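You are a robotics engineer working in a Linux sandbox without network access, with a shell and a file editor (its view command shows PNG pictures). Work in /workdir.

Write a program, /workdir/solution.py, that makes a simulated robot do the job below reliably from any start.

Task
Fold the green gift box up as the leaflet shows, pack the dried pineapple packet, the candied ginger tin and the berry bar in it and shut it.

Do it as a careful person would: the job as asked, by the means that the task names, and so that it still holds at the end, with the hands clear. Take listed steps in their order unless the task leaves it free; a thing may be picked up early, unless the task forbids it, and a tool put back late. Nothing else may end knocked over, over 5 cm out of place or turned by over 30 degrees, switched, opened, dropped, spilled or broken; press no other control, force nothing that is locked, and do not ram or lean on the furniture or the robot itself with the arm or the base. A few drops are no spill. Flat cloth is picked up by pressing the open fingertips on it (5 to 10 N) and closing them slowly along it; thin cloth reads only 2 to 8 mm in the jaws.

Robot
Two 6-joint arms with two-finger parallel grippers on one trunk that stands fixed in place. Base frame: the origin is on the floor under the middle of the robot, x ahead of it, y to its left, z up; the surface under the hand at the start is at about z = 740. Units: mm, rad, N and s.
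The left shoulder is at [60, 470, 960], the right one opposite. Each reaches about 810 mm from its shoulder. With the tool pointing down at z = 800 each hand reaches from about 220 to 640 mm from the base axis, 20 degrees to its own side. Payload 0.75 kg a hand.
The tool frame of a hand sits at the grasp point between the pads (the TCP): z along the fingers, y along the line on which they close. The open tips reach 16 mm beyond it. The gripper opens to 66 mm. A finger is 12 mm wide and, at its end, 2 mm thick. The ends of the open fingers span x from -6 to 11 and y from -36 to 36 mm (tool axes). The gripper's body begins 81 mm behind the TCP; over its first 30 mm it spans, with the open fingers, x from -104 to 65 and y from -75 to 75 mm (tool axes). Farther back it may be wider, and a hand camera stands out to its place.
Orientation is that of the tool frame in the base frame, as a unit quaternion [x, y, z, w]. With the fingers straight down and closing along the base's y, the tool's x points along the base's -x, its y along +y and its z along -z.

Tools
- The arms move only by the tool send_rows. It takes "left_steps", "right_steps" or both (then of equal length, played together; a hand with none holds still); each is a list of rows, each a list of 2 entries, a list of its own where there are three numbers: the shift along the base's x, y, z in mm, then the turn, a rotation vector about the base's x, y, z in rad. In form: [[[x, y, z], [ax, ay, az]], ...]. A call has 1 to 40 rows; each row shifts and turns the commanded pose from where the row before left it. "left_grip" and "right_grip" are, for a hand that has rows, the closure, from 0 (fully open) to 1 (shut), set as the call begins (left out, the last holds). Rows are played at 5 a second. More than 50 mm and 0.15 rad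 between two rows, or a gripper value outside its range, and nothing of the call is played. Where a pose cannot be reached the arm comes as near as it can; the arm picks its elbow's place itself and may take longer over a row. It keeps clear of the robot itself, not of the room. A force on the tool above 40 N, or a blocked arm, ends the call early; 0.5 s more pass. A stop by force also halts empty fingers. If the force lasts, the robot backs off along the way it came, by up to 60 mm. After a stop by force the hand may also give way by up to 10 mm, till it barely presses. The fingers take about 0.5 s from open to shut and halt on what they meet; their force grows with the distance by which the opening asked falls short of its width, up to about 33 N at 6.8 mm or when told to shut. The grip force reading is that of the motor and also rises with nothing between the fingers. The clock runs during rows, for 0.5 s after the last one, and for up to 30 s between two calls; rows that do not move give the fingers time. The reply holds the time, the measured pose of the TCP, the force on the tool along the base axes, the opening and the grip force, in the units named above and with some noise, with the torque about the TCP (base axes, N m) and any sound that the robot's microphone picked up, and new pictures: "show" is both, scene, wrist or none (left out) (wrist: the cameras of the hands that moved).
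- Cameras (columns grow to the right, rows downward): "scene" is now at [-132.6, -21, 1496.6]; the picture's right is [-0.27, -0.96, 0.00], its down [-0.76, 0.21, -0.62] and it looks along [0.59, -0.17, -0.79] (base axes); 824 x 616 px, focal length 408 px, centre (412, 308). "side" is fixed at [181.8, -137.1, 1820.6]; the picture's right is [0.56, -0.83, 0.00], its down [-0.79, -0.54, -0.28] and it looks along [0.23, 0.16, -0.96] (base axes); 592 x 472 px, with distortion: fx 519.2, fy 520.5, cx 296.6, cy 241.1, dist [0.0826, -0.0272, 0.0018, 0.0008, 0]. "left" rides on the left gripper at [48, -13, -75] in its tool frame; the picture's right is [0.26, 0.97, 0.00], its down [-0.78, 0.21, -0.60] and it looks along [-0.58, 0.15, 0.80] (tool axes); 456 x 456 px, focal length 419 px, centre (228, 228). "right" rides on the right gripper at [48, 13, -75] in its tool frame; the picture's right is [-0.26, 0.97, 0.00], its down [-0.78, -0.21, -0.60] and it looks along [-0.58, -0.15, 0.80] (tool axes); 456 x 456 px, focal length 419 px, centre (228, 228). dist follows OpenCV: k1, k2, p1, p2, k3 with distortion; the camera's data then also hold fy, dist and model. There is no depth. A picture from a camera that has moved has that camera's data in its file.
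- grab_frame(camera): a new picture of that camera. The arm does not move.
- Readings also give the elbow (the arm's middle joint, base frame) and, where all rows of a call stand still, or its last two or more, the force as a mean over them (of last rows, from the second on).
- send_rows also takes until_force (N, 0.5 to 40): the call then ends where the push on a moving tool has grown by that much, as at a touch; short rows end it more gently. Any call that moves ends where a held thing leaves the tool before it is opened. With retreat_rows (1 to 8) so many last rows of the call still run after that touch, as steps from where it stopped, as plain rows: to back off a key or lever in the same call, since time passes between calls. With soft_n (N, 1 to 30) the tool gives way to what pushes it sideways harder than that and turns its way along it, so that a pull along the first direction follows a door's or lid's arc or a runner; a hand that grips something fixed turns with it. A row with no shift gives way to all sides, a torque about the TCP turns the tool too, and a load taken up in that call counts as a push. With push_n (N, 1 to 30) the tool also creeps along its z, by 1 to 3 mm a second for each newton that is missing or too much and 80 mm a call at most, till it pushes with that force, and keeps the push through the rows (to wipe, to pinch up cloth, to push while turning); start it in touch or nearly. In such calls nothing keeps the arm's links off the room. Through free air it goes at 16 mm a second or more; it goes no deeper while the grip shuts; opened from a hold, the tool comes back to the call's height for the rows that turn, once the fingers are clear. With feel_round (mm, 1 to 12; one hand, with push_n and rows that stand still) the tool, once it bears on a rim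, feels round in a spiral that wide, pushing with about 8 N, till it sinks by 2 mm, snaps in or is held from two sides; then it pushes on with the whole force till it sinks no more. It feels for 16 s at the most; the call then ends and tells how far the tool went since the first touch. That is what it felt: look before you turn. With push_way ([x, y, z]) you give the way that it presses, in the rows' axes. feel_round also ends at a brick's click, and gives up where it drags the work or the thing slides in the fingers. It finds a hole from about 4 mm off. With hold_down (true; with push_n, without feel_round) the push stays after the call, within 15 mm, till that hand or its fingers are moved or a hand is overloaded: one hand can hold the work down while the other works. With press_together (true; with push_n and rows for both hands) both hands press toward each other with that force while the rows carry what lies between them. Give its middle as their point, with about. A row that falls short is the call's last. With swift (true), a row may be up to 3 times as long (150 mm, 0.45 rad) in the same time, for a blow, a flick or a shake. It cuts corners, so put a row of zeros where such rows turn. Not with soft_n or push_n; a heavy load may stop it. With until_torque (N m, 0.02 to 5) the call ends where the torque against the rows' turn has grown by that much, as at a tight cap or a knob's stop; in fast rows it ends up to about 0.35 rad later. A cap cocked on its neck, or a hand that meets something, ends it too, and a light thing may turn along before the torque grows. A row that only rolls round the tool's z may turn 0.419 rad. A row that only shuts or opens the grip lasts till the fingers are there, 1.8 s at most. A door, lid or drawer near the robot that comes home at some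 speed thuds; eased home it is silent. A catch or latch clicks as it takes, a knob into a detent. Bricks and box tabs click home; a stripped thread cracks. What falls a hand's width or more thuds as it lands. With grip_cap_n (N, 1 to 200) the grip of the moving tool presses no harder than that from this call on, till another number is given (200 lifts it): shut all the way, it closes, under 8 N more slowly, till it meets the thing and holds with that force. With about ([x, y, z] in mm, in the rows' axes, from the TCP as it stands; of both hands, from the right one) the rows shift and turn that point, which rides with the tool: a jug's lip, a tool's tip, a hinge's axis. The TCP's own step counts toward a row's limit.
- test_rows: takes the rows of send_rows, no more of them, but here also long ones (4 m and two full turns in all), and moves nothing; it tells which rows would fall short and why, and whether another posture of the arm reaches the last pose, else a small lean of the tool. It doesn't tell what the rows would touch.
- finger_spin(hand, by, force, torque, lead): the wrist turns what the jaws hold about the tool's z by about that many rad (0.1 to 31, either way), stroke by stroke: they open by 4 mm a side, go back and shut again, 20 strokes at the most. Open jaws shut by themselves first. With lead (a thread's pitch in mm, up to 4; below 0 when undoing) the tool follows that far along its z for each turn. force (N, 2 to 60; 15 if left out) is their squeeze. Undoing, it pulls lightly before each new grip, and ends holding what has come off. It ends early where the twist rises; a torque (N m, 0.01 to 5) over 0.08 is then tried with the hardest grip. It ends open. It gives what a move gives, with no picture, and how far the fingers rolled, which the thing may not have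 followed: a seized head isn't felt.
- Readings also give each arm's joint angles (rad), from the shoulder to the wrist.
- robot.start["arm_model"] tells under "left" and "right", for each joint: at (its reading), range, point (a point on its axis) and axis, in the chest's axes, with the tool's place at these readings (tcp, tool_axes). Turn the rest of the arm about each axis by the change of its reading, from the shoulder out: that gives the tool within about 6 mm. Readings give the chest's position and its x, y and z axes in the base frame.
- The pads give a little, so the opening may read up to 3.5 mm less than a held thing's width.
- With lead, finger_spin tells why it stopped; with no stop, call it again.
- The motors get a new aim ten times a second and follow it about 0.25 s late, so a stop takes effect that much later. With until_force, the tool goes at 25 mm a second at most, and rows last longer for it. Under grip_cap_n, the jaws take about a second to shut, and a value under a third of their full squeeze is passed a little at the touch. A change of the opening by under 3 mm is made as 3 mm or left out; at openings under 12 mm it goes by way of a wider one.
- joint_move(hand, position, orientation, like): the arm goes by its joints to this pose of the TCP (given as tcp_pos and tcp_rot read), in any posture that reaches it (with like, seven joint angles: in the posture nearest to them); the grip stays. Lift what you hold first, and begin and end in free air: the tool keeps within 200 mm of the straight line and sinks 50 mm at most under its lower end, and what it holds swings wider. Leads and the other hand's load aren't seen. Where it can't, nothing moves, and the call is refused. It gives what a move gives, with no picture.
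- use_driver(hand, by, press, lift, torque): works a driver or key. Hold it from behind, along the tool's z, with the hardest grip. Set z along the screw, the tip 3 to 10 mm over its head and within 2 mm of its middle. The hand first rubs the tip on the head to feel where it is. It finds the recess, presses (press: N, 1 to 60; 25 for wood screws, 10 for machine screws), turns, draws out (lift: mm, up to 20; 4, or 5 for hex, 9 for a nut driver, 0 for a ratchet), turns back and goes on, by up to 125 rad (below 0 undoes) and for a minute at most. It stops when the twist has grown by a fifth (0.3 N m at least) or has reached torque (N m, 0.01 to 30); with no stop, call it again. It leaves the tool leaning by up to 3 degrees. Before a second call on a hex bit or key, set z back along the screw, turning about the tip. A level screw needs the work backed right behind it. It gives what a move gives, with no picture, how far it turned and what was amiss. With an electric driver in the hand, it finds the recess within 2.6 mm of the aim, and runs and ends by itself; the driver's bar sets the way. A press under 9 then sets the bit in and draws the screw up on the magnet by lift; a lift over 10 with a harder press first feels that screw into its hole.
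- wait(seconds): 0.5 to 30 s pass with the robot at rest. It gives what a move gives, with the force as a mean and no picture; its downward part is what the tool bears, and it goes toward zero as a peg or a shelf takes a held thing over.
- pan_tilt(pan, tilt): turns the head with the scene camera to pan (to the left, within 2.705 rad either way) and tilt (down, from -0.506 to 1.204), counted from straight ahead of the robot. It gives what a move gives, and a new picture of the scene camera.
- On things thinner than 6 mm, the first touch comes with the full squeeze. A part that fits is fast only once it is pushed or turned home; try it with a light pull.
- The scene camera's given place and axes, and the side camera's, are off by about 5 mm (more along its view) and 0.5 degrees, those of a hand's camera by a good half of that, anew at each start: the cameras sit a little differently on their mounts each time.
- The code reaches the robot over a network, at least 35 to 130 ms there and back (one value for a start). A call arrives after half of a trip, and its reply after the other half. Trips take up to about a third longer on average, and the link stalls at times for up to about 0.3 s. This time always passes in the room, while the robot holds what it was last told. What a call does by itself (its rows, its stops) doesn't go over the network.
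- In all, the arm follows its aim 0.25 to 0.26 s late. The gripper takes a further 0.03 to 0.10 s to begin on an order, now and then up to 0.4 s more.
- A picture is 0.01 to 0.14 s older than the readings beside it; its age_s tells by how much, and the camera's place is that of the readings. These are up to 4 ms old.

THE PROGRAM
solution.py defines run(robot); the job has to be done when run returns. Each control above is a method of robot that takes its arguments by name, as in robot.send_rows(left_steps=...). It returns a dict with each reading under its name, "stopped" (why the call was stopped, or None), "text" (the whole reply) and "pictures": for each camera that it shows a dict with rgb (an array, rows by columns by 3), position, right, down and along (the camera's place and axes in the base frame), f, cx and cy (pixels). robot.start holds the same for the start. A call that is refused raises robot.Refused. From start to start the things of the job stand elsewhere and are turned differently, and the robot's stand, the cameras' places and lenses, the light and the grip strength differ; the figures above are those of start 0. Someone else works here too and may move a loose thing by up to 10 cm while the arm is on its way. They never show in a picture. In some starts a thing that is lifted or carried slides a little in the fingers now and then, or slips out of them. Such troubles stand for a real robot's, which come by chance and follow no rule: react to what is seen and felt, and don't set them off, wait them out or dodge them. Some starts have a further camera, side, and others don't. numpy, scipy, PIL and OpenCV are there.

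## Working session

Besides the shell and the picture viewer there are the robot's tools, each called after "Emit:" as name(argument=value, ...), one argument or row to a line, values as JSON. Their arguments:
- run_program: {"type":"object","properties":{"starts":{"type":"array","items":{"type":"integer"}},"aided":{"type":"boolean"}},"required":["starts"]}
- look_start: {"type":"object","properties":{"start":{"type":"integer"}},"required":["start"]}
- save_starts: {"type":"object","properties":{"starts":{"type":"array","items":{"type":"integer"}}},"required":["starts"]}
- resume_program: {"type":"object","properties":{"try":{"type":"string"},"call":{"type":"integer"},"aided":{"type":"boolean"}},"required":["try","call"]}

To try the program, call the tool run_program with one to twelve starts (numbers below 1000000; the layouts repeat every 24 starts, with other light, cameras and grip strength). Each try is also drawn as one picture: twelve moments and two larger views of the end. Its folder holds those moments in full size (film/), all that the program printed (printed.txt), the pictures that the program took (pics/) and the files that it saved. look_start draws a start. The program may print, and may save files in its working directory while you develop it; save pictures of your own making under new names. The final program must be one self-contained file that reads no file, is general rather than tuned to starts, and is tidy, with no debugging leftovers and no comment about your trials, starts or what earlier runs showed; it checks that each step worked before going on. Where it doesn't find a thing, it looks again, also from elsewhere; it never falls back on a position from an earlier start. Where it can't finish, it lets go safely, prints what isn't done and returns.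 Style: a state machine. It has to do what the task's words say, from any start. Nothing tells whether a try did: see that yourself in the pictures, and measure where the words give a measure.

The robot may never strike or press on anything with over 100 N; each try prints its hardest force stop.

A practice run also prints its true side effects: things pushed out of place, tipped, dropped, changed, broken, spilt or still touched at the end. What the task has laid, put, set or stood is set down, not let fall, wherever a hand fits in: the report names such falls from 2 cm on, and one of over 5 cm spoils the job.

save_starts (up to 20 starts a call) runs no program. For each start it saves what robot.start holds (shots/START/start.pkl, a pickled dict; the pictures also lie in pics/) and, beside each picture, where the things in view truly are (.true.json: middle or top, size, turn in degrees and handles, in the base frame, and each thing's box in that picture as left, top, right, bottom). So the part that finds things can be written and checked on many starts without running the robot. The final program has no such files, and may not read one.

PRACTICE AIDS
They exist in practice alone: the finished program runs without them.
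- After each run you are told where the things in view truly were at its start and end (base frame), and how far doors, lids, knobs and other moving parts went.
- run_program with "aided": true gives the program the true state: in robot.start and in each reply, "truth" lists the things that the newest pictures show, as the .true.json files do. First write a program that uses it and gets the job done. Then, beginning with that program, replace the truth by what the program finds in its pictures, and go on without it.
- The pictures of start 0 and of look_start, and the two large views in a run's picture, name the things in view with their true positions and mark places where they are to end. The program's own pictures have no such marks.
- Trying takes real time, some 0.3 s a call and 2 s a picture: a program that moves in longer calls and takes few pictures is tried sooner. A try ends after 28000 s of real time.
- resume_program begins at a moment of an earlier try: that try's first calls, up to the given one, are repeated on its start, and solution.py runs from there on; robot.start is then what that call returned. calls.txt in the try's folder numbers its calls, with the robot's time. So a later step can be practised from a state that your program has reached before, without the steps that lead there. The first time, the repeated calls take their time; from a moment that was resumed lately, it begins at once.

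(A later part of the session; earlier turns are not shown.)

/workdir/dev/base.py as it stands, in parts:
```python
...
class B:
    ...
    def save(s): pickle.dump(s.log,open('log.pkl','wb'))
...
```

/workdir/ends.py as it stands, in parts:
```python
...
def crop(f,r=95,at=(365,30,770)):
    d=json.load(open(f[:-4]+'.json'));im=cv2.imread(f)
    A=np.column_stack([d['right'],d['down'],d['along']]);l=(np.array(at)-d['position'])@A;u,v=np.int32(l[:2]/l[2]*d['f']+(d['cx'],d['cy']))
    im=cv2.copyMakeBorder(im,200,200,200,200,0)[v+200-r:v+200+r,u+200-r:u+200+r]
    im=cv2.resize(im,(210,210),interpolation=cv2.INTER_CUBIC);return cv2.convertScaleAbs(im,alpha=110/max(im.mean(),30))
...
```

Emit:
resume_program(
  try="106_start6023",
  call=416,
  aided=true,
)

```text
start 6023: the program ran to its end; ended at 1124 s after 5 calls; force stops 0; side effects: giftbox left side is still touched; giftbox left roll is still touched; giftbox left inner is still touched; picture: runs/107_start6023/film.png
truly, at the start (base frame, mm): green gift box middle [491.0, -249.0, 741.0], turned -110.0 degrees; dried pineapple packet middle [401.0, 39.0, 753.0], turned -80.0 degrees; green gift box inside top [495.0, -250.0, 742.0], turned -110.0 degrees; candied ginger tin middle [615.0, 87.0, 753.0], turned -91.0 degrees; berry bar middle [494.0, 113.0, 750.0], turned -130.0 degrees; green gift box right front ear middle [385.0, -323.0, 741.0], turned to -0.0 degrees (shut 90.0, open 0.0); green gift box right outer wall middle [453.0, -353.0, 741.0], turned to -0.0 degrees (shut 90.0, open 0.0); green gift box right wall top middle [444.0, -379.0, 741.0], turned to -0.0 degrees (shut 90.0, open 0.0); green gift box front wall middle [420.0, -223.0, 741.0], turned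 to 0.0 degrees (shut 90.0, open 0.0); green gift box right inner wall middle [435.0, -404.0, 741.0], turned to -0.0 degrees (shut 90.0, open 0.0); green gift box right back ear middle [525.0, -373.0, 741.0], turned to 0.0 degrees (shut 90.0, open 0.0); green gift box back wall middle [562.0, -274.0, 741.0], turned to -0.0 degrees (shut 90.0, open 0.0); green gift box left front ear middle [456.0, -124.0, 741.0], turned to -0.0 degrees (shut 90.0, open 0.0); green gift box left outer wall middle [528.0, -144.0, 741.0], turned to -0.0 degrees (shut 90.0, open 0.0); green gift box right lid wing middle [602.0, -390.0, 741.0], turned to 0.0 degrees (shut 90.0, open 0.0); green gift box lid middle [633.0, -300.0, 741.0], turned to -0.0 degrees (shut 90.0, open 0.0)
truly, at the end (base frame, mm): green gift box middle [394.0, -28.0, 741.0], turned -90.0 degrees; dried pineapple packet middle [308.0, 299.0, 753.0], turned 62.0 degrees; green gift box inside top [398.0, -27.0, 742.0], turned -90.0 degrees; candied ginger tin middle [615.0, 87.0, 753.0], turned -91.0 degrees; berry bar middle [494.0, 113.0, 750.0], turned -130.0 degrees; green gift box left wall top middle [393.0, 55.0, 792.0], turned to 75.6 degrees (shut 90.0, open 0.0); green gift box left inner wall middle [393.0, 29.0, 794.0], turned to 8.8 degrees (shut 90.0, open 0.0); green gift box left outer wall middle [393.0, 58.0, 766.0], turned to 90.6 degrees (shut 90.0, open 0.0); green gift box left back ear middle [423.0, 54.0, 765.0], turned to 95.7 degrees (shut 90.0, open 0.0); green gift box left front ear middle [364.0, 54.0, 764.0], turned to 95.7 degrees (shut 90.0, open 0.0); green gift box back wall middle [445.0, -27.0, 766.0], turned to 89.2 degrees (shut 90.0, open 0.0); green gift box left lid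 wing middle [495.0, 69.0, 803.0], turned to 1.2 degrees (shut 90.0, open 0.0); green gift box front wall middle [343.0, -28.0, 766.0], turned to 90.8 degrees (shut 90.0, open 0.0); green gift box lid middle [494.0, -27.0, 802.0], turned to -76.0 degrees (shut 90.0, open 0.0); green gift box right wall top middle [394.0, -111.0, 791.0], turned to 87.6 degrees (shut 90.0, open 0.0); green gift box right inner wall middle [394.0, -108.0, 767.0], turned to 91.5 degrees (shut 90.0, open 0.0)
truly, parts that move: green gift box right front ear turns from 90 (shut) to 0 (open) degrees: -0 at the start, -23.8 to 150.5 on the way, 89.4 at the end; green gift box right outer wall turns from 90 (shut) to 0 (open) degrees: -0 at the start, -1.7 to 90.5 on the way, 89.4 at the end; green gift box right wall top turns from 90 (shut) to 0 (open) degrees: -0 at the start, -0.5 to 102.8 on the way, 87.6 at the end; green gift box front wall turns from 90 (shut) to 0 (open) degrees: 0 at the start, 0 to 151.2 on the way, 90.8 at the end; green gift box right inner wall turns from 90 (shut) to 0 (open) degrees: -0 at the start, -0 to 110.8 on the way, 91.5 at the end; green gift box right back ear turns from 90 (shut) to 0 (open) degrees: 0 at the start, -2.6 to 152.9 on the way, 89.4 at the end; green gift box back wall turns from 90 (shut) to 0 (open) degrees: -0 at the start, -3.2 to 138.7 on the way, 89.2 at the end; green gift box left front ear turns from 90 (shut) to 0 (open) degrees: -0 at the start, -23.8 to 151.7 on the way, 95.7 at the end
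'name': 'green gift box', 'centre': [394.0, -28.0, 741.0], 'size': [171.0, 102.0, 2.0], 'yaw': -90.0, 'tilt': 0, 'foot_top_z': [740.0, 742.0]}
{'name': 'green gift box inside', 'top': [398.0, -27.0, 742.0], 'size': [132.0, 76.0], 'yaw': -90.0}
{'name': 'green gift box left wall top', 'centre': [393.0, 55.0, 792.0], 'moves': 'turns', 'axis': [1.0, 0.01, 0.0], 'pivot': [393.0, 58.0, 791.0], 'now': 75.6, 'shut_open': [90.0, 0.0]}
{'name': 'green gift box left inner wall', 'centre': [393.0, 29.0, 794.0], 'handles': [[393.0, 12.0, 796.0]], 'moves': 'turns', 'axis': [1.0, 0.01, 0.0], 'pivot': [393.0, 53.0, 792.0], 'now': 8.8, 'shut_open': [90.0, 0.0]}
{'name': 'green gift box left outer wall', 'centre': [393.0, 58.0, 766.0], 'moves': 'turns', 'axis': [1.0, 0.01, 0.0], 'pivot': [393.0, 58.0, 741.0], 'now': 90.6, 'shut_open': [90.0, 0.0]}
{'name': 'green gift box left back ear', 'centre': [423.0, 54.0, 765.0], 'handles': [[406.0, 52.0, 761.0]], 'moves': 'turns', 'axis': [0.01, 0.0, 1.0], 'pivot': [445.0, 56.0, 766.0], 'now': 95.7, 'shut_open': [90.0, 0.0]}
{'name': 'green gift box left front ear', 'centre': [364.0, 54.0, 764.0], 'handles': [[381.0, 52.0, 760.0]], 'moves': 'turns', 'axis': [-0.01, 0.0, -1.0], 'pivot': [343.0, 56.0, 766.0], 'now': 95.7, 'shut_open': [90.0, 0.0]}
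{'name': 'green gift box back wall', 'centre': [445.0, -27.0, 766.0], 'moves': 'turns', 'axis': [0.01, -1.0, 0.0], 'pivot': [445.0, -27.0, 741.0], 'now': 89.2, 'shut_open': [90.0, 0.0]}
{'name': 'green gift box left lid wing', 'centre': [495.0, 69.0, 803.0], 'handles': [[505.0, 85.0, 806.0]], 'moves': 'turns', 'axis': [0.97, 0.01, 0.23], 'pivot': [493.0, 51.0, 802.0], 'now': 1.2, 'shut_open': [90.0, 0.0]}
{'name': 'green gift box front wall', 'centre': [343.0, -28.0, 766.0], 'moves': 'turns', 'axis': [-0.01, 1.0, 0.0], 'pivot': [343.0, -28.0, 741.0], 'now': 90.8, 'shut_open': [90.0, 0.0]}
{'name': 'green gift box lid', 'centre': [494.0, -27.0, 802.0], 'moves': 'turns', 'axis': [0.01, -1.0, 0.0], 'pivot': [445.0, -27.0, 791.0], 'now': -76.0, 'shut_open': [90.0, 0.0]}
{'name': 'green gift box right wall top', 'centre': [394.0, -111.0, 791.0], 'moves': 'turns', 'axis': [-1.0, -0.01, 0.0], 'pivot': [394.0, -114.0, 791.0], 'now': 87.6, 'shut_open': [90.0, 0.0]}
{'name': 'green gift box right inner wall', 'centre': [394.0, -108.0, 767.0], 'handles': [[394.0, -108.0, 750.0]], 'moves': 'turns', 'axis': [-1.0, -0.01, 0.0], 'pivot': [394.0, -109.0, 791.0], 'now': 91.5, 'shut_open': [90.0, 0.0]}
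taken
```

```bash
cd /workdir && cat runs/107_start6023/printed.txt | head -30 | cut -c1-400; ls runs/107_start6023/pics; python3 - <<'E'
from PIL import Image, ImageDraw
import glob
fs=sorted(glob.glob('/workdir/runs/107_start6023/pics/*.png'))[-5:]
W=Image.new('RGB',(1500,1000))
for i,f in enumerate(fs[:4]):
    im=Image.open(f)
    if 'scene' in f: im=im.crop((290,230,490,400)).resize((588,500),Image.LANCZOS)
    else: im=im.resize((int(im.width*500/im.height),500),Image.LANCZOS)
    W.paste(im,((i%2)*700,(i//2)*500))
W.save('/workdir/v/s.png')
E
```

```text
time_s: 1123.5
left_tcp_pos: [394.4, 32.5, 812.7]
left_tcp_rot: [-0.017, 0.973, -0.098, 0.208]
left_ft_force: [-1.2, 6.9, 20.0]
left_mean force: [-1.29, 6.36, 18.95]
left_torque: [0.35, 0.13, 0.03]
left_finger_gap: 32.3
left_finger_force: 0.9
left_joint angles: [1.009, 0.648, 0.0, 1.536, -0.445, 0.611, 1.365]
left_elbow: [182.1, 277.0, 1164.0]
right_tcp_pos: [315.7, -289.1, 1025.6]
right_tcp_rot: [-0.681, 0.714, 0.081, 0.143]
right_ft_force: [3.2, 1.9, 0.6]
right_mean force: [2.55, 1.32, 0.61]
right_torque: [0.02, -0.07, -0.01]
right_finger_gap: 22.4
right_finger_force: 0.1
right_joint angles: [0.466, -0.295, 0.0, 2.033, 0.255, 1.185, -1.131]
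right_elbow: [33.1, -483.9, 1264.1]
right joints allow a turn about the tool's z of: [4.189, -1.92]
chest position: [-0.0, 0.1, 960.1]
chest axes: [[1.0, 0.0, 0.0003], [0.0, 1.0, -0.0001], [-0.0003, 0.0001, 1.0]]
head pan, tilt: [-0.086, 0.92]
{'name': 'green gift box', 'centre': [394.0, -28.0, 741.0], 'size': [171.0, 102.0, 2.0], 'yaw': -90.0, 'tilt': 0, 'foot_top_z': [740.0, 742.0]}
{'name': 'green gift box inside', 'top': [398.0, -27.0, 742.0], 'size': [132.0, 76.0], 'yaw': -90.0}
{'name': 'green gift box left wall top', 'centre': [393.0, 55.0, 792.0], 'moves': 'turns', 'axis': [1.0, 0.01, 0.0], 'pivot': [393.0, 58.0, 791.0], 'now': 75.6, 'shut_open': [90.0, 0.0]}
{'name': 'green gift box left inner wall', 'centre': [393.0, 29.0, 794.0], 'handles': [[393.0, 12.0, 796.0]], 'moves': 'turns', 'axis': [1.0, 0.01, 0.0], 'pivot': [393.0, 53.0, 792.0], 'now': 8.8, 'shut_open': [90.0, 0.0]}
{'name': 'green gift box left outer wall', 'centre': [393.0, 58.0, 766.0], 'moves': 'turns', 'axis': [1.0, 0.01, 0.0], 'pivot': [393.0, 58.0, 741.0], 'now': 90.6, 'shut_open': [90.0, 0.0]}
{'name': 'green gift box left back ear', 'centre': [423.0, 54.0, 765.0], 'handles': [[406.0, 52.0, 761.0]], 'moves': 'turns', 'axis': [0.01, 0.0, 1.0], 'pivot': [445.0, 56.0, 766.0], 'now': 95.7, 'shut_open': [90.0, 0.0]}
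{'name': 'green gift box left front ear', 'centre': [364.0, 54.0, 764.0], 'handles': [[381.0, 52.0, 760.0]], 'moves': 'turns', 'axis': [-0.01, 0.0, -1.0], 'pivot': [343.0, 56.0, 766.0], 'now': 95.7, 'shut_open': [90.0, 0.0]}
473_scene.json
473_scene.png
474_side.json
474_side.png
475_left.json
475_left.png
476_right.json
476_right.png
477_scene.json
477_scene.png
```

View /workdir/v/s.png

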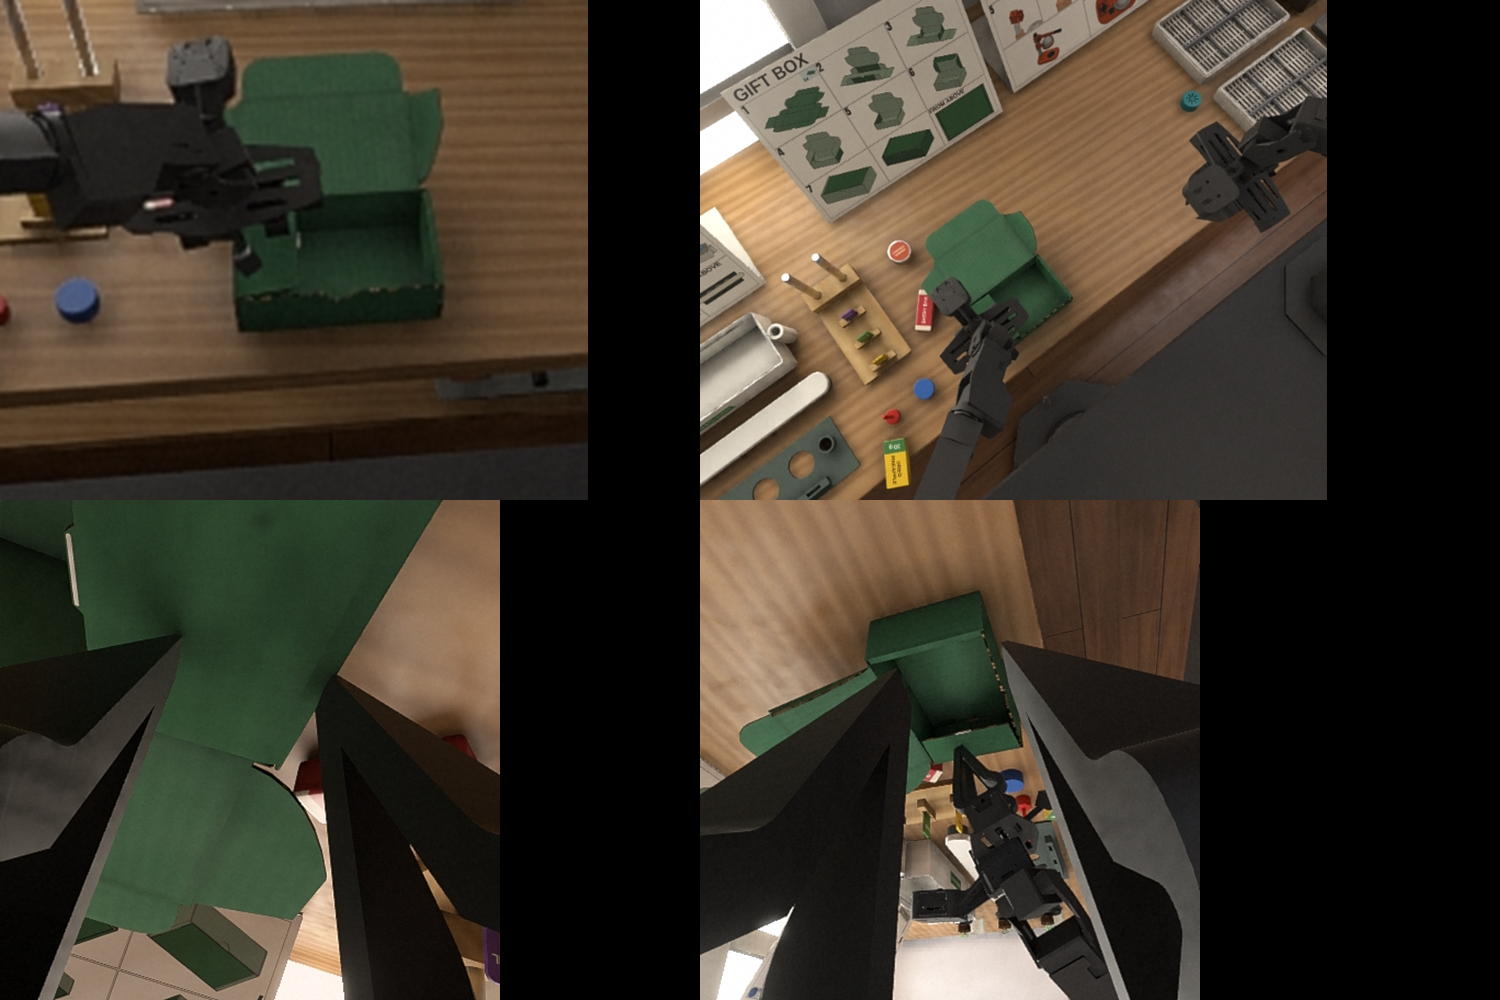

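Emit:
resume_program(
  try="106_start6023",
  call=411,
  aided=true,
)

```text
start 6023: the program ran to its end; ended at 1113 s after 5 calls; force stops 0; side effects: giftbox right side is still touched; giftbox right inner is still touched; giftbox left roll is still touched; giftbox left inner is still touched; picture: runs/108_start6023/film.png
truly, at the start (base frame, mm): green gift box middle [491.0, -249.0, 741.0], turned -110.0 degrees; dried pineapple packet middle [401.0, 39.0, 753.0], turned -80.0 degrees; green gift box inside top [495.0, -250.0, 742.0], turned -110.0 degrees; candied ginger tin middle [615.0, 87.0, 753.0], turned -91.0 degrees; berry bar middle [494.0, 113.0, 750.0], turned -130.0 degrees; green gift box right front ear middle [385.0, -323.0, 741.0], turned to -0.0 degrees (shut 90.0, open 0.0); green gift box right outer wall middle [453.0, -353.0, 741.0], turned to -0.0 degrees (shut 90.0, open 0.0); green gift box right wall top middle [444.0, -379.0, 741.0], turned to -0.0 degrees (shut 90.0, open 0.0); green gift box front wall middle [420.0, -223.0, 741.0], turned to 0.0 degrees (shut 90.0, open 0.0); green gift box right inner wall middle [435.0, -404.0, 741.0], turned to -0.0 degrees (shut 90.0, open 0.0); green gift box right back ear middle [525.0, -373.0, 741.0], turned to 0.0 degrees (shut 90.0, open 0.0); green gift box back wall middle [562.0, -274.0, 741.0], turned to -0.0 degrees (shut 90.0, open 0.0); green gift box left front ear middle [456.0, -124.0, 741.0], turned to -0.0 degrees (shut 90.0, open 0.0); green gift box left outer wall middle [528.0, -144.0, 741.0], turned to -0.0 degrees (shut 90.0, open 0.0); green gift box right lid wing middle [602.0, -390.0, 741.0], turned to 0.0 degrees (shut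 90.0, open 0.0); green gift box lid middle [633.0, -300.0, 741.0], turned to -0.0 degrees (shut 90.0, open 0.0)
truly, at the end (base frame, mm): green gift box middle [393.0, -26.0, 741.0], turned -90.0 degrees; dried pineapple packet middle [308.0, 299.0, 753.0], turned 62.0 degrees; green gift box inside top [397.0, -26.0, 742.0], turned -90.0 degrees; candied ginger tin middle [615.0, 87.0, 753.0], turned -91.0 degrees; berry bar middle [494.0, 113.0, 750.0], turned -130.0 degrees; green gift box right wall top middle [393.0, -110.0, 791.0], turned to 88.8 degrees (shut 90.0, open 0.0); green gift box right inner wall middle [393.0, -107.0, 767.0], turned to 91.7 degrees (shut 90.0, open 0.0); green gift box right outer wall middle [393.0, -112.0, 766.0], turned to 89.6 degrees (shut 90.0, open 0.0); green gift box left inner wall middle [392.0, 33.0, 804.0], turned to 12.5 degrees (shut 90.0, open 0.0); green gift box left wall top middle [392.0, 58.0, 792.0], turned to 53.3 degrees (shut 90.0, open 0.0); green gift box right front ear middle [365.0, -110.0, 764.0], turned to 89.5 degrees (shut 90.0, open 0.0); green gift box left outer wall middle [392.0, 60.0, 766.0], turned to 90.4 degrees (shut 90.0, open 0.0); green gift box front wall middle [342.0, -26.0, 766.0], turned to 90.9 degrees (shut 90.0, open 0.0); green gift box back wall middle [444.0, -25.0, 766.0], turned to 89.2 degrees (shut 90.0, open 0.0); green gift box left lid wing middle [494.0, 71.0, 803.0], turned to 1.3 degrees (shut 90.0, open 0.0); green gift box right lid wing middle [492.0, -112.0, 818.0], turned to 57.4 degrees (shut 90.0, open 0.0)
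truly, parts that move: green gift box right front ear turns from 90 (shut) to 0 (open) degrees: -0 at the start, -23.8 to 150.5 on the way, 89.5 at the end; green gift box right outer wall turns from 90 (shut) to 0 (open) degrees: -0 at the start, -1.7 to 90.5 on the way, 89.6 at the end; green gift box right wall top turns from 90 (shut) to 0 (open) degrees: -0 at the start, -0.5 to 102.8 on the way, 88.8 at the end; green gift box front wall turns from 90 (shut) to 0 (open) degrees: 0 at the start, 0 to 151.2 on the way, 90.9 at the end; green gift box right inner wall turns from 90 (shut) to 0 (open) degrees: -0 at the start, -0 to 110.8 on the way, 91.7 at the end; green gift box right back ear turns from 90 (shut) to 0 (open) degrees: 0 at the start, -2.6 to 152.9 on the way, 89.4 at the end; green gift box back wall turns from 90 (shut) to 0 (open) degrees: -0 at the start, -3.2 to 138.7 on the way, 89.2 at the end; green gift box left front ear turns from 90 (shut) to 0 (open) degrees: -0 at the start, -23.8 to 151.7 on the way, 89.8 at the end
': [393.0, -26.0, 741.0], 'size': [171.0, 102.0, 2.0], 'yaw': -90.0, 'tilt': 0, 'foot_top_z': [740.0, 742.0]}
{'name': 'green gift box inside', 'top': [397.0, -26.0, 742.0], 'size': [132.0, 76.0], 'yaw': -90.0}
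{'name': 'green gift box right wall top', 'centre': [393.0, -110.0, 791.0], 'moves': 'turns', 'axis': [-1.0, -0.01, 0.0], 'pivot': [393.0, -112.0, 791.0], 'now': 88.8, 'shut_open': [90.0, 0.0]}
{'name': 'green gift box right inner wall', 'centre': [393.0, -107.0, 767.0], 'handles': [[393.0, -107.0, 750.0]], 'moves': 'turns', 'axis': [-1.0, -0.01, 0.0], 'pivot': [393.0, -107.0, 791.0], 'now': 91.7, 'shut_open': [90.0, 0.0]}
{'name': 'green gift box right outer wall', 'centre': [393.0, -112.0, 766.0], 'moves': 'turns', 'axis': [-1.0, -0.01, 0.0], 'pivot': [393.0, -112.0, 741.0], 'now': 89.6, 'shut_open': [90.0, 0.0]}
{'name': 'green gift box left inner wall', 'centre': [392.0, 33.0, 804.0], 'handles': [[392.0, 18.0, 810.0]], 'moves': 'turns', 'axis': [1.0, 0.01, 0.0], 'pivot': [392.0, 56.0, 794.0], 'now': 12.5, 'shut_open': [90.0, 0.0]}
{'name': 'green gift box left wall top', 'centre': [392.0, 58.0, 792.0], 'moves': 'turns', 'axis': [1.0, 0.01, 0.0], 'pivot': [392.0, 60.0, 791.0], 'now': 53.3, 'shut_open': [90.0, 0.0]}
{'name': 'green gift box right front ear', 'centre': [365.0, -110.0, 764.0], 'handles': [[382.0, -110.0, 760.0]], 'moves': 'turns', 'axis': [0.02, 0.0, 1.0], 'pivot': [343.0, -110.0, 766.0], 'now': 89.5, 'shut_open': [90.0, 0.0]}
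{'name': 'green gift box left outer wall', 'centre': [392.0, 60.0, 766.0], 'moves': 'turns', 'axis': [1.0, 0.01, 0.0], 'pivot': [392.0, 60.0, 741.0], 'now': 90.4, 'shut_open': [90.0, 0.0]}
{'name': 'green gift box front wall', 'centre': [342.0, -26.0, 766.0], 'moves': 'turns', 'axis': [-0.01, 1.0, 0.0], 'pivot': [342.0, -26.0, 741.0], 'now': 90.9, 'shut_open': [90.0, 0.0]}
{'name': 'green gift box back wall', 'centre': [444.0, -25.0, 766.0], 'moves': 'turns', 'axis': [0.01, -1.0, 0.0], 'pivot': [444.0, -25.0, 741.0], 'now': 89.2, 'shut_open': [90.0, 0.0]}
{'name': 'green gift box left lid wing', 'centre': [494.0, 71.0, 803.0], 'handles': [[504.0, 87.0, 806.0]], 'moves': 'turns', 'axis': [0.97, 0.01, 0.23], 'pivot': [491.0, 52.0, 802.0], 'now': 1.3, 'shut_open': [90.0, 0.0]}
{'name': 'green gift box right lid wing', 'centre': [492.0, -112.0, 818.0], 'handles': [[499.0, -121.0, 833.0]], 'moves': 'turns', 'axis': [-0.97, -0.01, -0.23], 'pivot': [493.0, -103.0, 802.0], 'now': 57.4, 'shut_open': [90.0, 0.0]}
taken
```

```bash
cd /workdir && cat src/43_touch.py
```

```text
# ---------------------------------------------------------------- touching the card

SLIDING_FRICTION = 0.3


def unloaded(poses):
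    return [(tip, R, ZERO) for tip, R in poses]


def backed(pose, length):
    """The pose drawn back along the fingers."""
    return pose[0] - pose[1][:, 2] * length, pose[1]


class Toucher(Observer):
    """Holds down, drags and pinches."""

    def swept(self, name, poses, gap):
        """Points on a hand on its way through the poses."""
        goals = self.joints(name, poses)
        if goals is None:
            raise Failed(f"the {name} arm cannot follow a stroke to {np.round(poses[-1][0])}")
        return np.vstack([self.arms[name].surface(q, gap) for q in goals[::1 + len(goals) // 6] + goals[-1:]])

    def pressing_poses(self, name, paths, points, hands=np.zeros((0, 3))):
        """Poses in which the shut fingertips follow one of the paths, as steep and as far from everything as can be."""
        arm, best = self.arms[name], (-99, None)
        for rank, path in enumerate(paths):
            home = np.arctan2(*(SHOULDER[name] - path[0])[1::-1]) / DEG
            for elevation, aside, roll in itertools.product((82, 70, 60, 51, 43), range(-75, 76, 15), (0, 90, -90)):
                cost = 0.25 * (90 - elevation) + 0.03 * abs(aside) + 3 * rank
                if 50 - cost < best[0]:
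                    continue
                R = Box((0, 0, 0)).tool(home + aside, elevation, roll)
                poses = [(point + UP * tip_drop(R, 0), R) for point in path]
                goals = self.joints(name, [(poses[0][0] + 22 * UP, R)] + poses + [(poses[-1][0] + 22 * UP, R)])
                if goals is None:
                    continue
                room = 25
                for q in goals[1:-1][::1 + len(path) // 4] + goals[-2:-1]:
                    room = min(room, *arm.clearance(q, 0, points), min(arm.clearance(q, 0, hands)) - 14,
                               arm.headroom(q), (q[2] - 0.5) * 120, (q[4] - 0.15) * 120, (2.9 - abs(q[5])) * 60)
                if room > 4 and 2 * room - cost > best[0]:
                    best = 2 * room - cost, poses
        return best[1]

    def press_on(self, name, pose, force):
        tip, R = pose
        self.reach(name, tip + 22 * UP, R, 0)
        self.confirm_box()
        self.stroke(name, [(tip + UP * height, R, -UP * force * share)
                           for height, share in ((12, 0), (5, 0), (2, 0), (0, 0), (0, 0.3), (0, 0.6), (0, 1))])

    def hold_down(self, name, spots, force, shapes, hands):
        """Press the card on the table at one of the spots, clear of the shapes it takes and of the other hand's way."""
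        points = np.vstack([shape.raised() for shape in shapes[::1 + len(shapes) // 10] + shapes[-1:]] + [self.things()])
        poses = self.pressing_poses(name, [[self.box.point(x, y, CARD / 2)] for x, y in spots], points, hands)
        if poses is None:
            raise Failed(f"the {name} hand finds no room to hold the card down")
        self.press_on(name, poses[0], force)

    def lift_off(self, name, height=22):
        """End a push and raise the fingertips."""
        tip, R = self.now(name)
        sideways = self.arms[name].load * (1, 1, 0)
        self.stroke(name, [(tip, R, sideways), (tip + UP * height / 2, R, sideways), (tip + UP * height, R, ZERO)])

    def drag(self, poses, force):
        """Press with one or both hands and take what is under the fingertips along their poses."""
        goals, loads = {}, {}
        for name, own in poses.items():
            self.press_on(name, own[0], force)
            ways = np.gradient([tip for tip, _ in own], axis=0)
            ways /= np.linalg.norm(ways, axis=1, keepdims=True) + 0.2
            goals[name], loads[name] = self.joints(name, own), list(force * (SLIDING_FRICTION * ways - UP))
        self.play(goals, loads=loads, rest=2)
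        for name in poses:
            trace("drag", name, self.arms[name].tip() - self.now(name)[0], self.arms[name].force)
        for name, own in poses.items():
            tip, R = np.r_[self.arms[name].tip()[:2], own[-1][0][2]], own[-1][1]
            self.stroke(name, [(tip, R, -UP * force), (tip, R, ZERO), (tip + 10 * UP, R, ZERO), (tip + 22 * UP, R, ZERO)])

    def take(self, name, pose, approach, thickness=CARD, gap=24):
        """Come along the fingers to the pose and shut the jaws on the card there."""
        self.reach(name, *backed(pose, approach), gap)
        self.confirm_box()
        self.slide(name, pose[0], step=8)
        self.settle(name)
        self.grip(name, 0)
        trace("  take", name, self.arms[name].gap)
        if not max(0.35, thickness - 3.5) < self.arms[name].gap < thickness + 3:
            raise Failed(f"the {name} jaws missed the card")

    def leave(self, name, back=34, gap=22):
        """Open the jaws and draw them back."""
        self.stroke(name, unloaded([self.now(name)]))
        self.grip(name, gap, grip_cap_n=200)
        self.slide(name, backed(self.now(name), back)[0])

    def best_pinch(self, name, panel, pinches, shapes, hands=np.zeros((0, 3))):
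        """The pinch with which a hand follows a panel through the shapes with the most room."""
        arm, things, best = self.arms[name], self.things(), (0, None)
        for pinch in pinches:
            poses = [shape.pinch(panel, *pinch) for shape in shapes]
            goals = self.joints(name, [backed(poses[0], 30)] + poses + [backed(poses[-1], 34)])
            if goals is None:
                continue
            room = 40
            for q, shape in list(zip(goals, shapes[:1] + shapes + shapes[-1:]))[::2]:
                room = min(room, min(arm.clearance(q, 10, hands)) - 12, min(arm.clearance(q, 10, things)),
                           arm.clearance(q, 10, shape.surface())[0], arm.headroom(q) + 10,
                           (q[2] - 0.5) * 100, (q[4] - 0.2) * 150)
            if room > best[0]:
                best = room, pinch
        trace("  pinch", name, panel, best)
        if best[1] is None:
            raise Failed(f"the {name} hand finds no way to take the {panel}")
        return best[1]

    def follow(self, name, panel, pinch, shapes, load=ZERO):
        """Take a pinched panel through the shapes."""
        self.stroke(name, [(*shape.pinch(panel, *pinch), load) for shape in shapes])
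        self.box = shapes[-1]

    def track(self, name, steps, most=9):
        """Move through the steps one by one, making up for the give of the arm; the other hand keeps its push."""
        lead = miss = ZERO
        hold = *self.now(OTHER[name]), self.arms[OTHER[name]].load
        for tip, R, load in steps:
            lead = np.clip(lead + 0.7 * miss, -most, most)
            try:
                self.stroke(name, [(tip + lead, R, load)], rest=2)
            except Stopped:
                self.stroke(OTHER[name], [hold])
            miss = tip - self.arms[name].tip()
        if np.linalg.norm(miss) > most:
            raise Failed(f"the {name} hand is held up")

    def dwell(self, seconds=5):
        """Give a crease time to set."""
        self.note(self.robot.wait(seconds=seconds))
```

```bash
cd /workdir && cat > view4.py <<'E'
from PIL import Image, ImageDraw
import glob,sys
fs=sorted(glob.glob(f'/workdir/runs/{sys.argv[1]}/pics/*.png'))[-5:]
W=Image.new('RGB',(1500,450))
x=0
for i,f in enumerate([fs[0],fs[1],fs[2]]):
    im=Image.open(f)
    if 'scene' in f: im=im.crop((290,230,490,400)).resize((529,450),Image.LANCZOS)
    elif 'side' in f: im=im.crop((170,170,370,370)).resize((450,450),Image.LANCZOS)
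    else: im=im.resize((int(im.width*450/im.height),450),Image.LANCZOS)
    W.paste(im,(x,0)); x+=im.width
W.save('/workdir/v/s.png')
E
python3 view4.py 108_start6023; head -20 runs/108_start6023/printed.txt | cut -c1-300; cat src/20_arm.py
```

```text
time_s: 1112.4
left_tcp_pos: [388.2, 48.5, 813.6]
left_tcp_rot: [-0.025, 0.972, -0.222, 0.066]
left_ft_force: [-1.8, 2.7, 2.1]
left_torque: [-0.09, -0.05, -0.02]
left_finger_gap: 32.0
left_finger_force: 0.2
left_joint angles: [0.841, 0.585, 0.0, 1.655, 0.391, 0.504, 0.586]
left_elbow: [203.1, 310.1, 1176.9]
right_tcp_pos: [386.3, -105.3, 788.6]
right_tcp_rot: [-0.008, 0.985, 0.008, 0.173]
right_ft_force: [-0.2, -0.3, 8.3]
right_torque: [0.01, -0.02, 0.05]
right_finger_gap: 5.4
right_finger_force: 33.3
right_joint angles: [0.949, 0.599, 0.0, 1.693, -0.438, 0.675, 1.255]
right_elbow: [186.9, -291.9, 1174.1]
left joints allow a turn about the tool's z of: [3.665, -2.443]
chest position: [0.1, 0.0, 960.1]
chest axes: [[1.0, 0.0, 0.0001], [0.0, 1.0, 0.0], [-0.0001, 0.0, 1.0]]

# ---------------------------------------------------------------- the arms

SHOULDER = {"left": vec(60, 470, 960), "right": vec(60, -470, 960)}
JOINT_LOW = vec(-3.05, -1.81, 0.035, -3.05, -1.83, -3.05)
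JOINT_HIGH = vec(3.05, 1.221, 3.10, 3.05, 2.199, 3.05)
UPPER_ARM, FOREARM, HAND_LENGTH = vec(59.55, 0, 300), 300.0, 199.7
JOINT_STIFFNESS = vec(65, 300, 200, 17, 100, 10) * 1000  # N mm / rad
TIP = vec(2.8, 0, 16.2)  # middle of the finger ends in the tool frame
OPEN = 66.0


def forward(hand, q, joints=False):
    """Nominal tool pose; with joints, also a point on each joint axis and the axes."""
    R0 = rz(q[0])
    R1 = R0 @ ry(q[1])
    R2 = R1 @ ry(q[2])
    R3 = R2 @ rz(q[3])
    R = R3 @ ry(q[4]) @ rz(q[5])
    shoulder = SHOULDER[hand]
    elbow = shoulder + R1 @ UPPER_ARM
    wrist = elbow + FOREARM * R2[:, 2]
    p = wrist + HAND_LENGTH * R[:, 2]
    if not joints:
        return p, R
    return (p, R, np.array([shoulder, shoulder, elbow, elbow, wrist, wrist]),
            np.array([[0, 0, 1], R0[:, 1], R0[:, 1], R2[:, 2], R3[:, 1], R[:, 2]]))


def inverse(hand, p, R):
    """Nominal joint angles with the elbow up, or None beyond the arm's reach."""
    w = p - HAND_LENGTH * R[:, 2] - SHOULDER[hand]
    upper, crank = np.linalg.norm(UPPER_ARM), np.arctan2(UPPER_ARM[0], UPPER_ARM[2])
    c = (w @ w - upper ** 2 - FOREARM ** 2) / (2 * upper * FOREARM)
    if abs(c) > 1:
        return None
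    bend = np.arccos(c)
    q0 = np.arctan2(w[1], w[0])
    q1 = np.arctan2(np.hypot(w[0], w[1]), w[2]) - np.arctan2(FOREARM * np.sin(bend), upper + FOREARM * c) - crank
    M = (rz(q0) @ ry(q1 + bend + crank)).T @ R
    return vec(q0, q1, bend + crank, np.arctan2(M[1, 2], M[0, 2]),
               np.arccos(np.clip(M[2, 2], -1, 1)), np.arctan2(M[2, 1], -M[2, 0]))


def jacobian(hand, q):
    p, _, points, axes = forward(hand, q, True)
    return np.cross(axes, p - points).T


def finger_corners(gap, side):
    """Corners of one wedge-shaped finger in the tool frame."""
    corners = [(x, y, 16.3) for x in (-2.2, 7.9) for y in (0.1, 1.75)]
    corners += [(x, y, -40) for x in (-20.7, 19.1) for y in (5.2, 26.8)]
    return (np.array(corners) + (0, gap / 2, 0)) * (1, side, 1)


def block_surface(low, high, step=10.0):
    """Points all over the faces of a block."""
    axes = [np.linspace(a, b, 2 + int((b - a) / step)) for a, b in zip(low, high)]
    grid = np.stack(np.meshgrid(*axes), -1).reshape(-1, 3)
    return grid[((grid == low) | (grid == high)).any(1)]


# The hand as blocks in the tool frame: rail, motor, long bracket, camera. A finger is a wedge.
HAND_BLOCKS = np.array([[(-35, -75, -111), (25, 75, -81)], [(-28, -32, -215), (28, 32, -111)],
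                        [(-104, -23, -128), (-35, 23, -81)], [(25, -30, -111), (65, 30, -78)]], float)
HAND_SURFACE = np.vstack([block_surface(*block) for block in HAND_BLOCKS])
FINGER_SURFACE = np.vstack([finger_corners(0, 1)[:4] * (1 - t) + finger_corners(0, 1)[4:] * t
                            for t in np.linspace(0, 1.7, 18)])
FINGER_FACES = np.unique(ConvexHull(FINGER_SURFACE).equations.round(3), axis=0)
FOREARM_RADIUS = 33.0


def at_tip(tip, R):
    """The tool pose that has the finger ends at this point."""
    return tip - R @ TIP, R


def tip_drop(R, gap):
    """How far the lowest corner of the fingers lies under the middle of their ends."""
    corners = np.vstack([finger_corners(gap, side)[:4] for side in (1, -1)]) - TIP
    return -(corners @ R[2]).min()


def picture_pose(picture):
    axes = np.column_stack([picture["right"], picture["down"], picture["along"]])
    return np.array(picture["position"], float), Rotation.from_matrix(axes).as_matrix()


class Arm:
    """One arm: its calibration, its latest reading and the slack of its joints."""

    # joint zeros (rad), base shift (mm), base tilt (rad), camera shift (mm), camera turn (rad)
    ERROR_SIZE = np.r_[vec(2, 1, 1, 4, 1.5, 2) * DEG, 9, 9, 1.5, 0.4 * DEG, 0.4 * DEG, 3, 3, 3, [0.8 * DEG] * 3]

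    def __init__(self, name, start):
        self.name = name
        self.side = 1 if name == "left" else -1
        self.error = np.zeros(17)
        self.read(start)
        p, R = forward(name, self.q)
        c, C = picture_pose(start["pictures"][name])
        self.camera_at, self.camera_axes = R.T @ (c - p), R.T @ C
        self.command = self.q.copy()   # joint angles of the commanded pose
        self.goal = self.q.copy()      # where that command is meant to bring the joints
        self.load = np.zeros(3)        # the force with which the fingertips are meant to push there
        self.strained = self.q.copy()  # the goal plus the give of the joints under that force
        self.way = np.ones(6)          # the way each joint last turned
        self.trim = np.zeros(6)
        self.carried = None            # points on what the jaws hold, in the tool frame

    def read(self, reply):
        p = np.array(reply[self.name + "_tcp_pos"], float)
        q = inverse(self.name, p, Rotation.from_quat(reply[self.name + "_tcp_rot"]).as_matrix())
        if q is None:
            flip = np.where([1, 0, 0, 1, 0, 1], -self.side, 1)
            q = np.array(reply[self.name + "_joint angles"])[[0, 1, 3, 4, 5, 6]] * flip
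        self.q = q
        self.gap = reply[self.name + "_finger_gap"]
        self.force = np.array(reply[self.name + "_ft_force"], float)

    def pose(self, q=None, error=None):
        """True pose of the tool at the given joint readings."""
        e = self.error if error is None else error
        p, R = forward(self.name, (self.q if q is None else q) + e[:6])
        tilt = rot((e[9], e[10], 0))
        return SHOULDER[self.name] + tilt @ (p - SHOULDER[self.name]) + e[6:9], tilt @ R

    def tip(self, q=None):
        p, R = self.pose(q)
        return p + R @ TIP

    def camera_in_tool(self, error=None):
        e = self.error if error is None else error
        return self.camera_at + e[11:14], self.camera_axes @ rot(e[14:17])

    def camera(self, picture, error=None):
        """True pose of the hand camera when it took the picture."""
        c, C = picture_pose(picture)
        R = C @ self.camera_axes.T
        q = inverse(self.name, c - R @ self.camera_at, R)
        p, R = self.pose(q, error)
        at, axes = self.camera_in_tool(error)
        return p + R @ at, R @ axes

    def solve(self, p, R, margin=0.045):
        """Joint readings at which the tool truly has this pose, or None."""
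        e = self.error
        tilt = rot((e[9], e[10], 0))
        q = inverse(self.name, SHOULDER[self.name] + tilt.T @ (p - e[6:9] - SHOULDER[self.name]), tilt.T @ R)
        if q is None:
            return None
        q = q - e[:6]
        upper = JOINT_HIGH - margin * vec(1, 0.2, 1, 1, 1, 1)
        if np.any(q < JOINT_LOW + margin) or np.any(q > upper) or q[2] < 0.5 or q[4] < 0.2:
            return None
        return q

    def forearm(self, q):
        _, _, points, _ = forward(self.name, q, True)
        return points[2] + self.error[6:9], points[4] + self.error[6:9]

    def surface(self, q=None, gap=None):
        """Points on the hand and forearm at q, or else at the goal."""
        q = self.goal if q is None else q
        p, R = self.pose(q)
        finger = FINGER_SURFACE + (0, (self.gap if gap is None else gap) / 2, 0)
        elbow, wrist = self.forearm(q)
        across = tool_frame(wrist - elbow, (0.1, 0.1, 1))
        ring = FOREARM_RADIUS * np.array([across @ rz(a)[:, 0] for a in np.arange(12) * np.pi / 6])
        return np.vstack([np.vstack([HAND_SURFACE, finger, finger * (1, -1, 1)]) @ R.T + p]
                         + [elbow + (wrist - elbow) * t + ring for t in np.linspace(0, 1.1, 18)])

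    def clearance(self, q, gap, points):
        """How far the hand with the forearm, and how far the fingers, stay from the points; exact up to 60 mm."""
        p, R = self.pose(q)
        local = (points - p) @ R
        local = np.vstack([local[(abs(local - (-20, 0, -100)) < (145, 135, 175)).all(1)], (0, 0, 77)])
        body = np.maximum(np.maximum(HAND_BLOCKS[:, None, 0] - local, local - HAND_BLOCKS[:, None, 1]), 0)
        elbow, wrist = self.forearm(q)
        high = np.vstack([points[points[:, 2] > min(elbow[2], wrist[2]) - FOREARM_RADIUS - 60], (0, 0, 0)])
        along = np.clip((high - elbow) @ (wrist - elbow) / FOREARM ** 2, 0, 1)
        forearm = np.linalg.norm(high - elbow - np.outer(along, wrist - elbow), axis=1).min() - FOREARM_RADIUS
        local[:, 1] = abs(local[:, 1]) - gap / 2
        return (min(np.sqrt((body ** 2).sum(2).min()), forearm),
                (local @ FINGER_FACES[:, :3].T + FINGER_FACES[:, 3]).max(1).min())

    def headroom(self, q):
        """How far the hand's body stays from the table and from the robot's own platform."""
        p, R = self.pose(q)
        body = HAND_SURFACE @ R.T + p
        nominal = np.vstack([body, p + R @ TIP]) - self.error[6:9]
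        beside = np.maximum(nominal[:, 0] - 165, nominal[:, 2] - 842) - 22 * np.r_[HAND_SURFACE[:, 0] < -60, 0]
        return min(body[:, 2].min() - TABLE, beside.min())

    def pushing(self, q, force):
        """Joint goal with which the fingertips, held at q, push with this force."""
        _, R, points, axes = forward(self.name, q, True)
        return q + np.cross(axes, points[4] + R @ (TIP + (0, 0, HAND_LENGTH)) - points) @ force / JOINT_STIFFNESS

    def slack(self, q):
        """Middle and half width of the band of commands that leave the joints at q."""
        _, R, points, axes = forward(self.name, q, True)
        masses = ((0.8, 0.3 * points[1] + 0.7 * points[2]), (0.73, 0.4 * points[2] + 0.6 * points[4]),
                  (0.77, points[4] + 108 * R[:, 2] - 17 * R[:, 0]))
        shoulder, elbow = (abs(sum(m * np.cross(at - points[j], (0, 0, -0.00981)) @ axes[j]
                                   for m, at in masses[j - 1:])) for j in (1, 2))
        return (vec(0, -0.145 * shoulder, -0.14 * elbow, 0, 0, 0) * DEG,
                vec(0.08, 0.103 * shoulder, 0.11 * elbow, 0.14, 0.16, 0.12) * DEG)

    def aim(self, q, load=(0, 0, 0)):
        """The command that takes the joints from the last goal on to q, pushing with the load."""
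        self.load = np.array(load, float)
        strained = self.pushing(q, self.load)
        moving = abs(strained - self.strained) > 0.02 * DEG
        self.way = np.where(moving, np.sign(strained - self.strained), self.way)
        self.goal, self.strained = q, np.where(moving, strained, self.strained)
        middle, half = self.slack(q)
        return strained + middle + self.trim + self.way * half

    def forget(self):
        """After a stop the command is the measured pose, as near as the last reading tells it."""
        self.command, self.goal, self.strained = self.q.copy(), self.q.copy(), self.q.copy()
        self.load = np.zeros(3)


class Mover:
    """Moves both arms along true poses and keeps their readings."""

    def __init__(self, robot):
        self.robot = robot
        self.arms = {name: Arm(name, robot.start) for name in HANDS}
        self.reply = robot.start
        self.clicks = 0

    def note(self, reply):
        self.reply = reply
        self.clicks += "click" in reply["text"]
        for arm in self.arms.values():
            arm.read(reply)
        return reply

    def synchronise(self, name):
        """Give the arm an absolute command that keeps it where it is, so that rows start from a known one."""
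        arm = self.arms[name]
        arm.forget()
        command = arm.aim(arm.q.copy())
        p, R = forward(name, command)
        try:
            self.note(self.robot.joint_move(hand=name, position=p.tolist(),
                                            orientation=Rotation.from_matrix(R).as_quat().tolist()))
            arm.command = command
        except self.robot.Refused:
            pass

    def line(self, name, poses, step=25.0, turn=0.1):
        """Joint goals along straight lines through the poses."""
        arm = self.arms[name]
        p0, R0 = arm.pose(arm.goal)
        goals = []
        for p, R in poses:
            w = rotvec(R @ R0.T)
            n = int(np.ceil(max(np.linalg.norm(p - p0) / step, np.linalg.norm(w) / turn, 1e-6)))
            goals += [arm.solve(p0 + (p - p0) * t, rot(w * t) @ R0) for t in np.arange(1, n + 1) / n]
            p0, R0 = p, R
        if any(q is None for q in goals) or abs(np.diff([arm.goal] + goals, axis=0)).max() > 1:
            raise Failed(f"the {name} arm cannot follow a way to {np.round(poses[-1][0])}")
        return goals

    def play(self, goals, gaps=None, rest=1, loads=None, **options):
        """Run lists of joint goals, one per hand, side by side; loads lists the push at each goal."""
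        count = max(len(g) for g in goals.values())
        commands = {}
        for name, own in goals.items():
            arm = self.arms[name]
            pushes = (loads or {}).get(name, [arm.load] * len(own))
            commands[name] = [arm.command] + [arm.aim(q, push) for q, push in zip(own, pushes)]
            commands[name] += [commands[name][-1]] * (count - len(own))
        self.send(commands, gaps, rest, **options)

    def send(self, commands, gaps=None, rest=1, pace=48.0, **options):
        """Turn lists of joint commands into rows no longer than pace, and send them."""
        rows = {name: [] for name in commands}
        poses = {name: [forward(name, q) for q in own] for name, own in commands.items()}
        for k in range(1, len(next(iter(poses.values())))):
            moves = {name: (own[k][0] - own[k - 1][0], rotvec(own[k][1] @ own[k - 1][1].T))
                     for name, own in poses.items()}
            n = 1 + int(max(max(np.linalg.norm(d) / pace, np.linalg.norm(w) / 0.145) for d, w in moves.values()))
            for name, (d, w) in moves.items():
                rows[name] += [[(d / n).tolist(), (w / n).tolist()]] * n
        for name in rows:
            rows[name] += [[[0, 0, 0], [0, 0, 0]]] * rest
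            self.arms[name].command = commands[name][-1]
        for first in range(0, len(next(iter(rows.values()))), 40):
            call = {name + "_steps": own[first:first + 40] for name, own in rows.items()}
            for name, gap in (gaps or {}).items():
                call[name + "_grip"] = float(np.clip(1 - gap / OPEN, 0, 1))
            try:
                reply = self.note(self.robot.send_rows(**call, **options))
                reason = reply["stopped"] or "out of reach" * ("out of reach" in reply["text"])
            except self.robot.Refused as refusal:
                reason = f"refused, {refusal}"
            if reason:
                for name in HANDS:
                    self.synchronise(name)
                raise Stopped(f"a move fell short: {reason}")

    def go(self, name, *poses, gap=None, step=25.0, turn=0.1, **options):
        self.play({name: self.line(name, poses, step, turn)}, None if gap is None else {name: gap}, **options)

    def grip(self, name, gap, rest=4, **options):
        self.send({name: [self.arms[name].command]}, {name: gap}, rest, **options)

    def settle(self, name, tolerance=1.0):
        """In free air, trim the command until the fingertips truly are at the goal. A stretched arm is left be."""
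        arm = self.arms[name]
        for allowed in tolerance * vec(1, 1.3, 1.7) + np.interp(arm.goal[2], (0.6, 0.9), (2, 0)):
            distance = np.linalg.norm(arm.tip() - arm.tip(arm.goal))
            if distance < allowed:
                break
            if distance > 12 and np.linalg.norm(arm.force) > 16:
                raise Failed(f"the {name} hand has met something")
            miss = arm.goal - arm.q
            miss[abs(miss) * np.maximum(np.linalg.norm(jacobian(name, arm.q), axis=0), 60) < 0.3] = 0
            way = np.where(miss == 0, arm.way, np.sign(miss))
            arm.trim += miss * np.where(way == arm.way, 0.9, 0.5)
            arm.way = way
            self.send({name: [arm.command, arm.aim(arm.goal)]}, rest=2)
```

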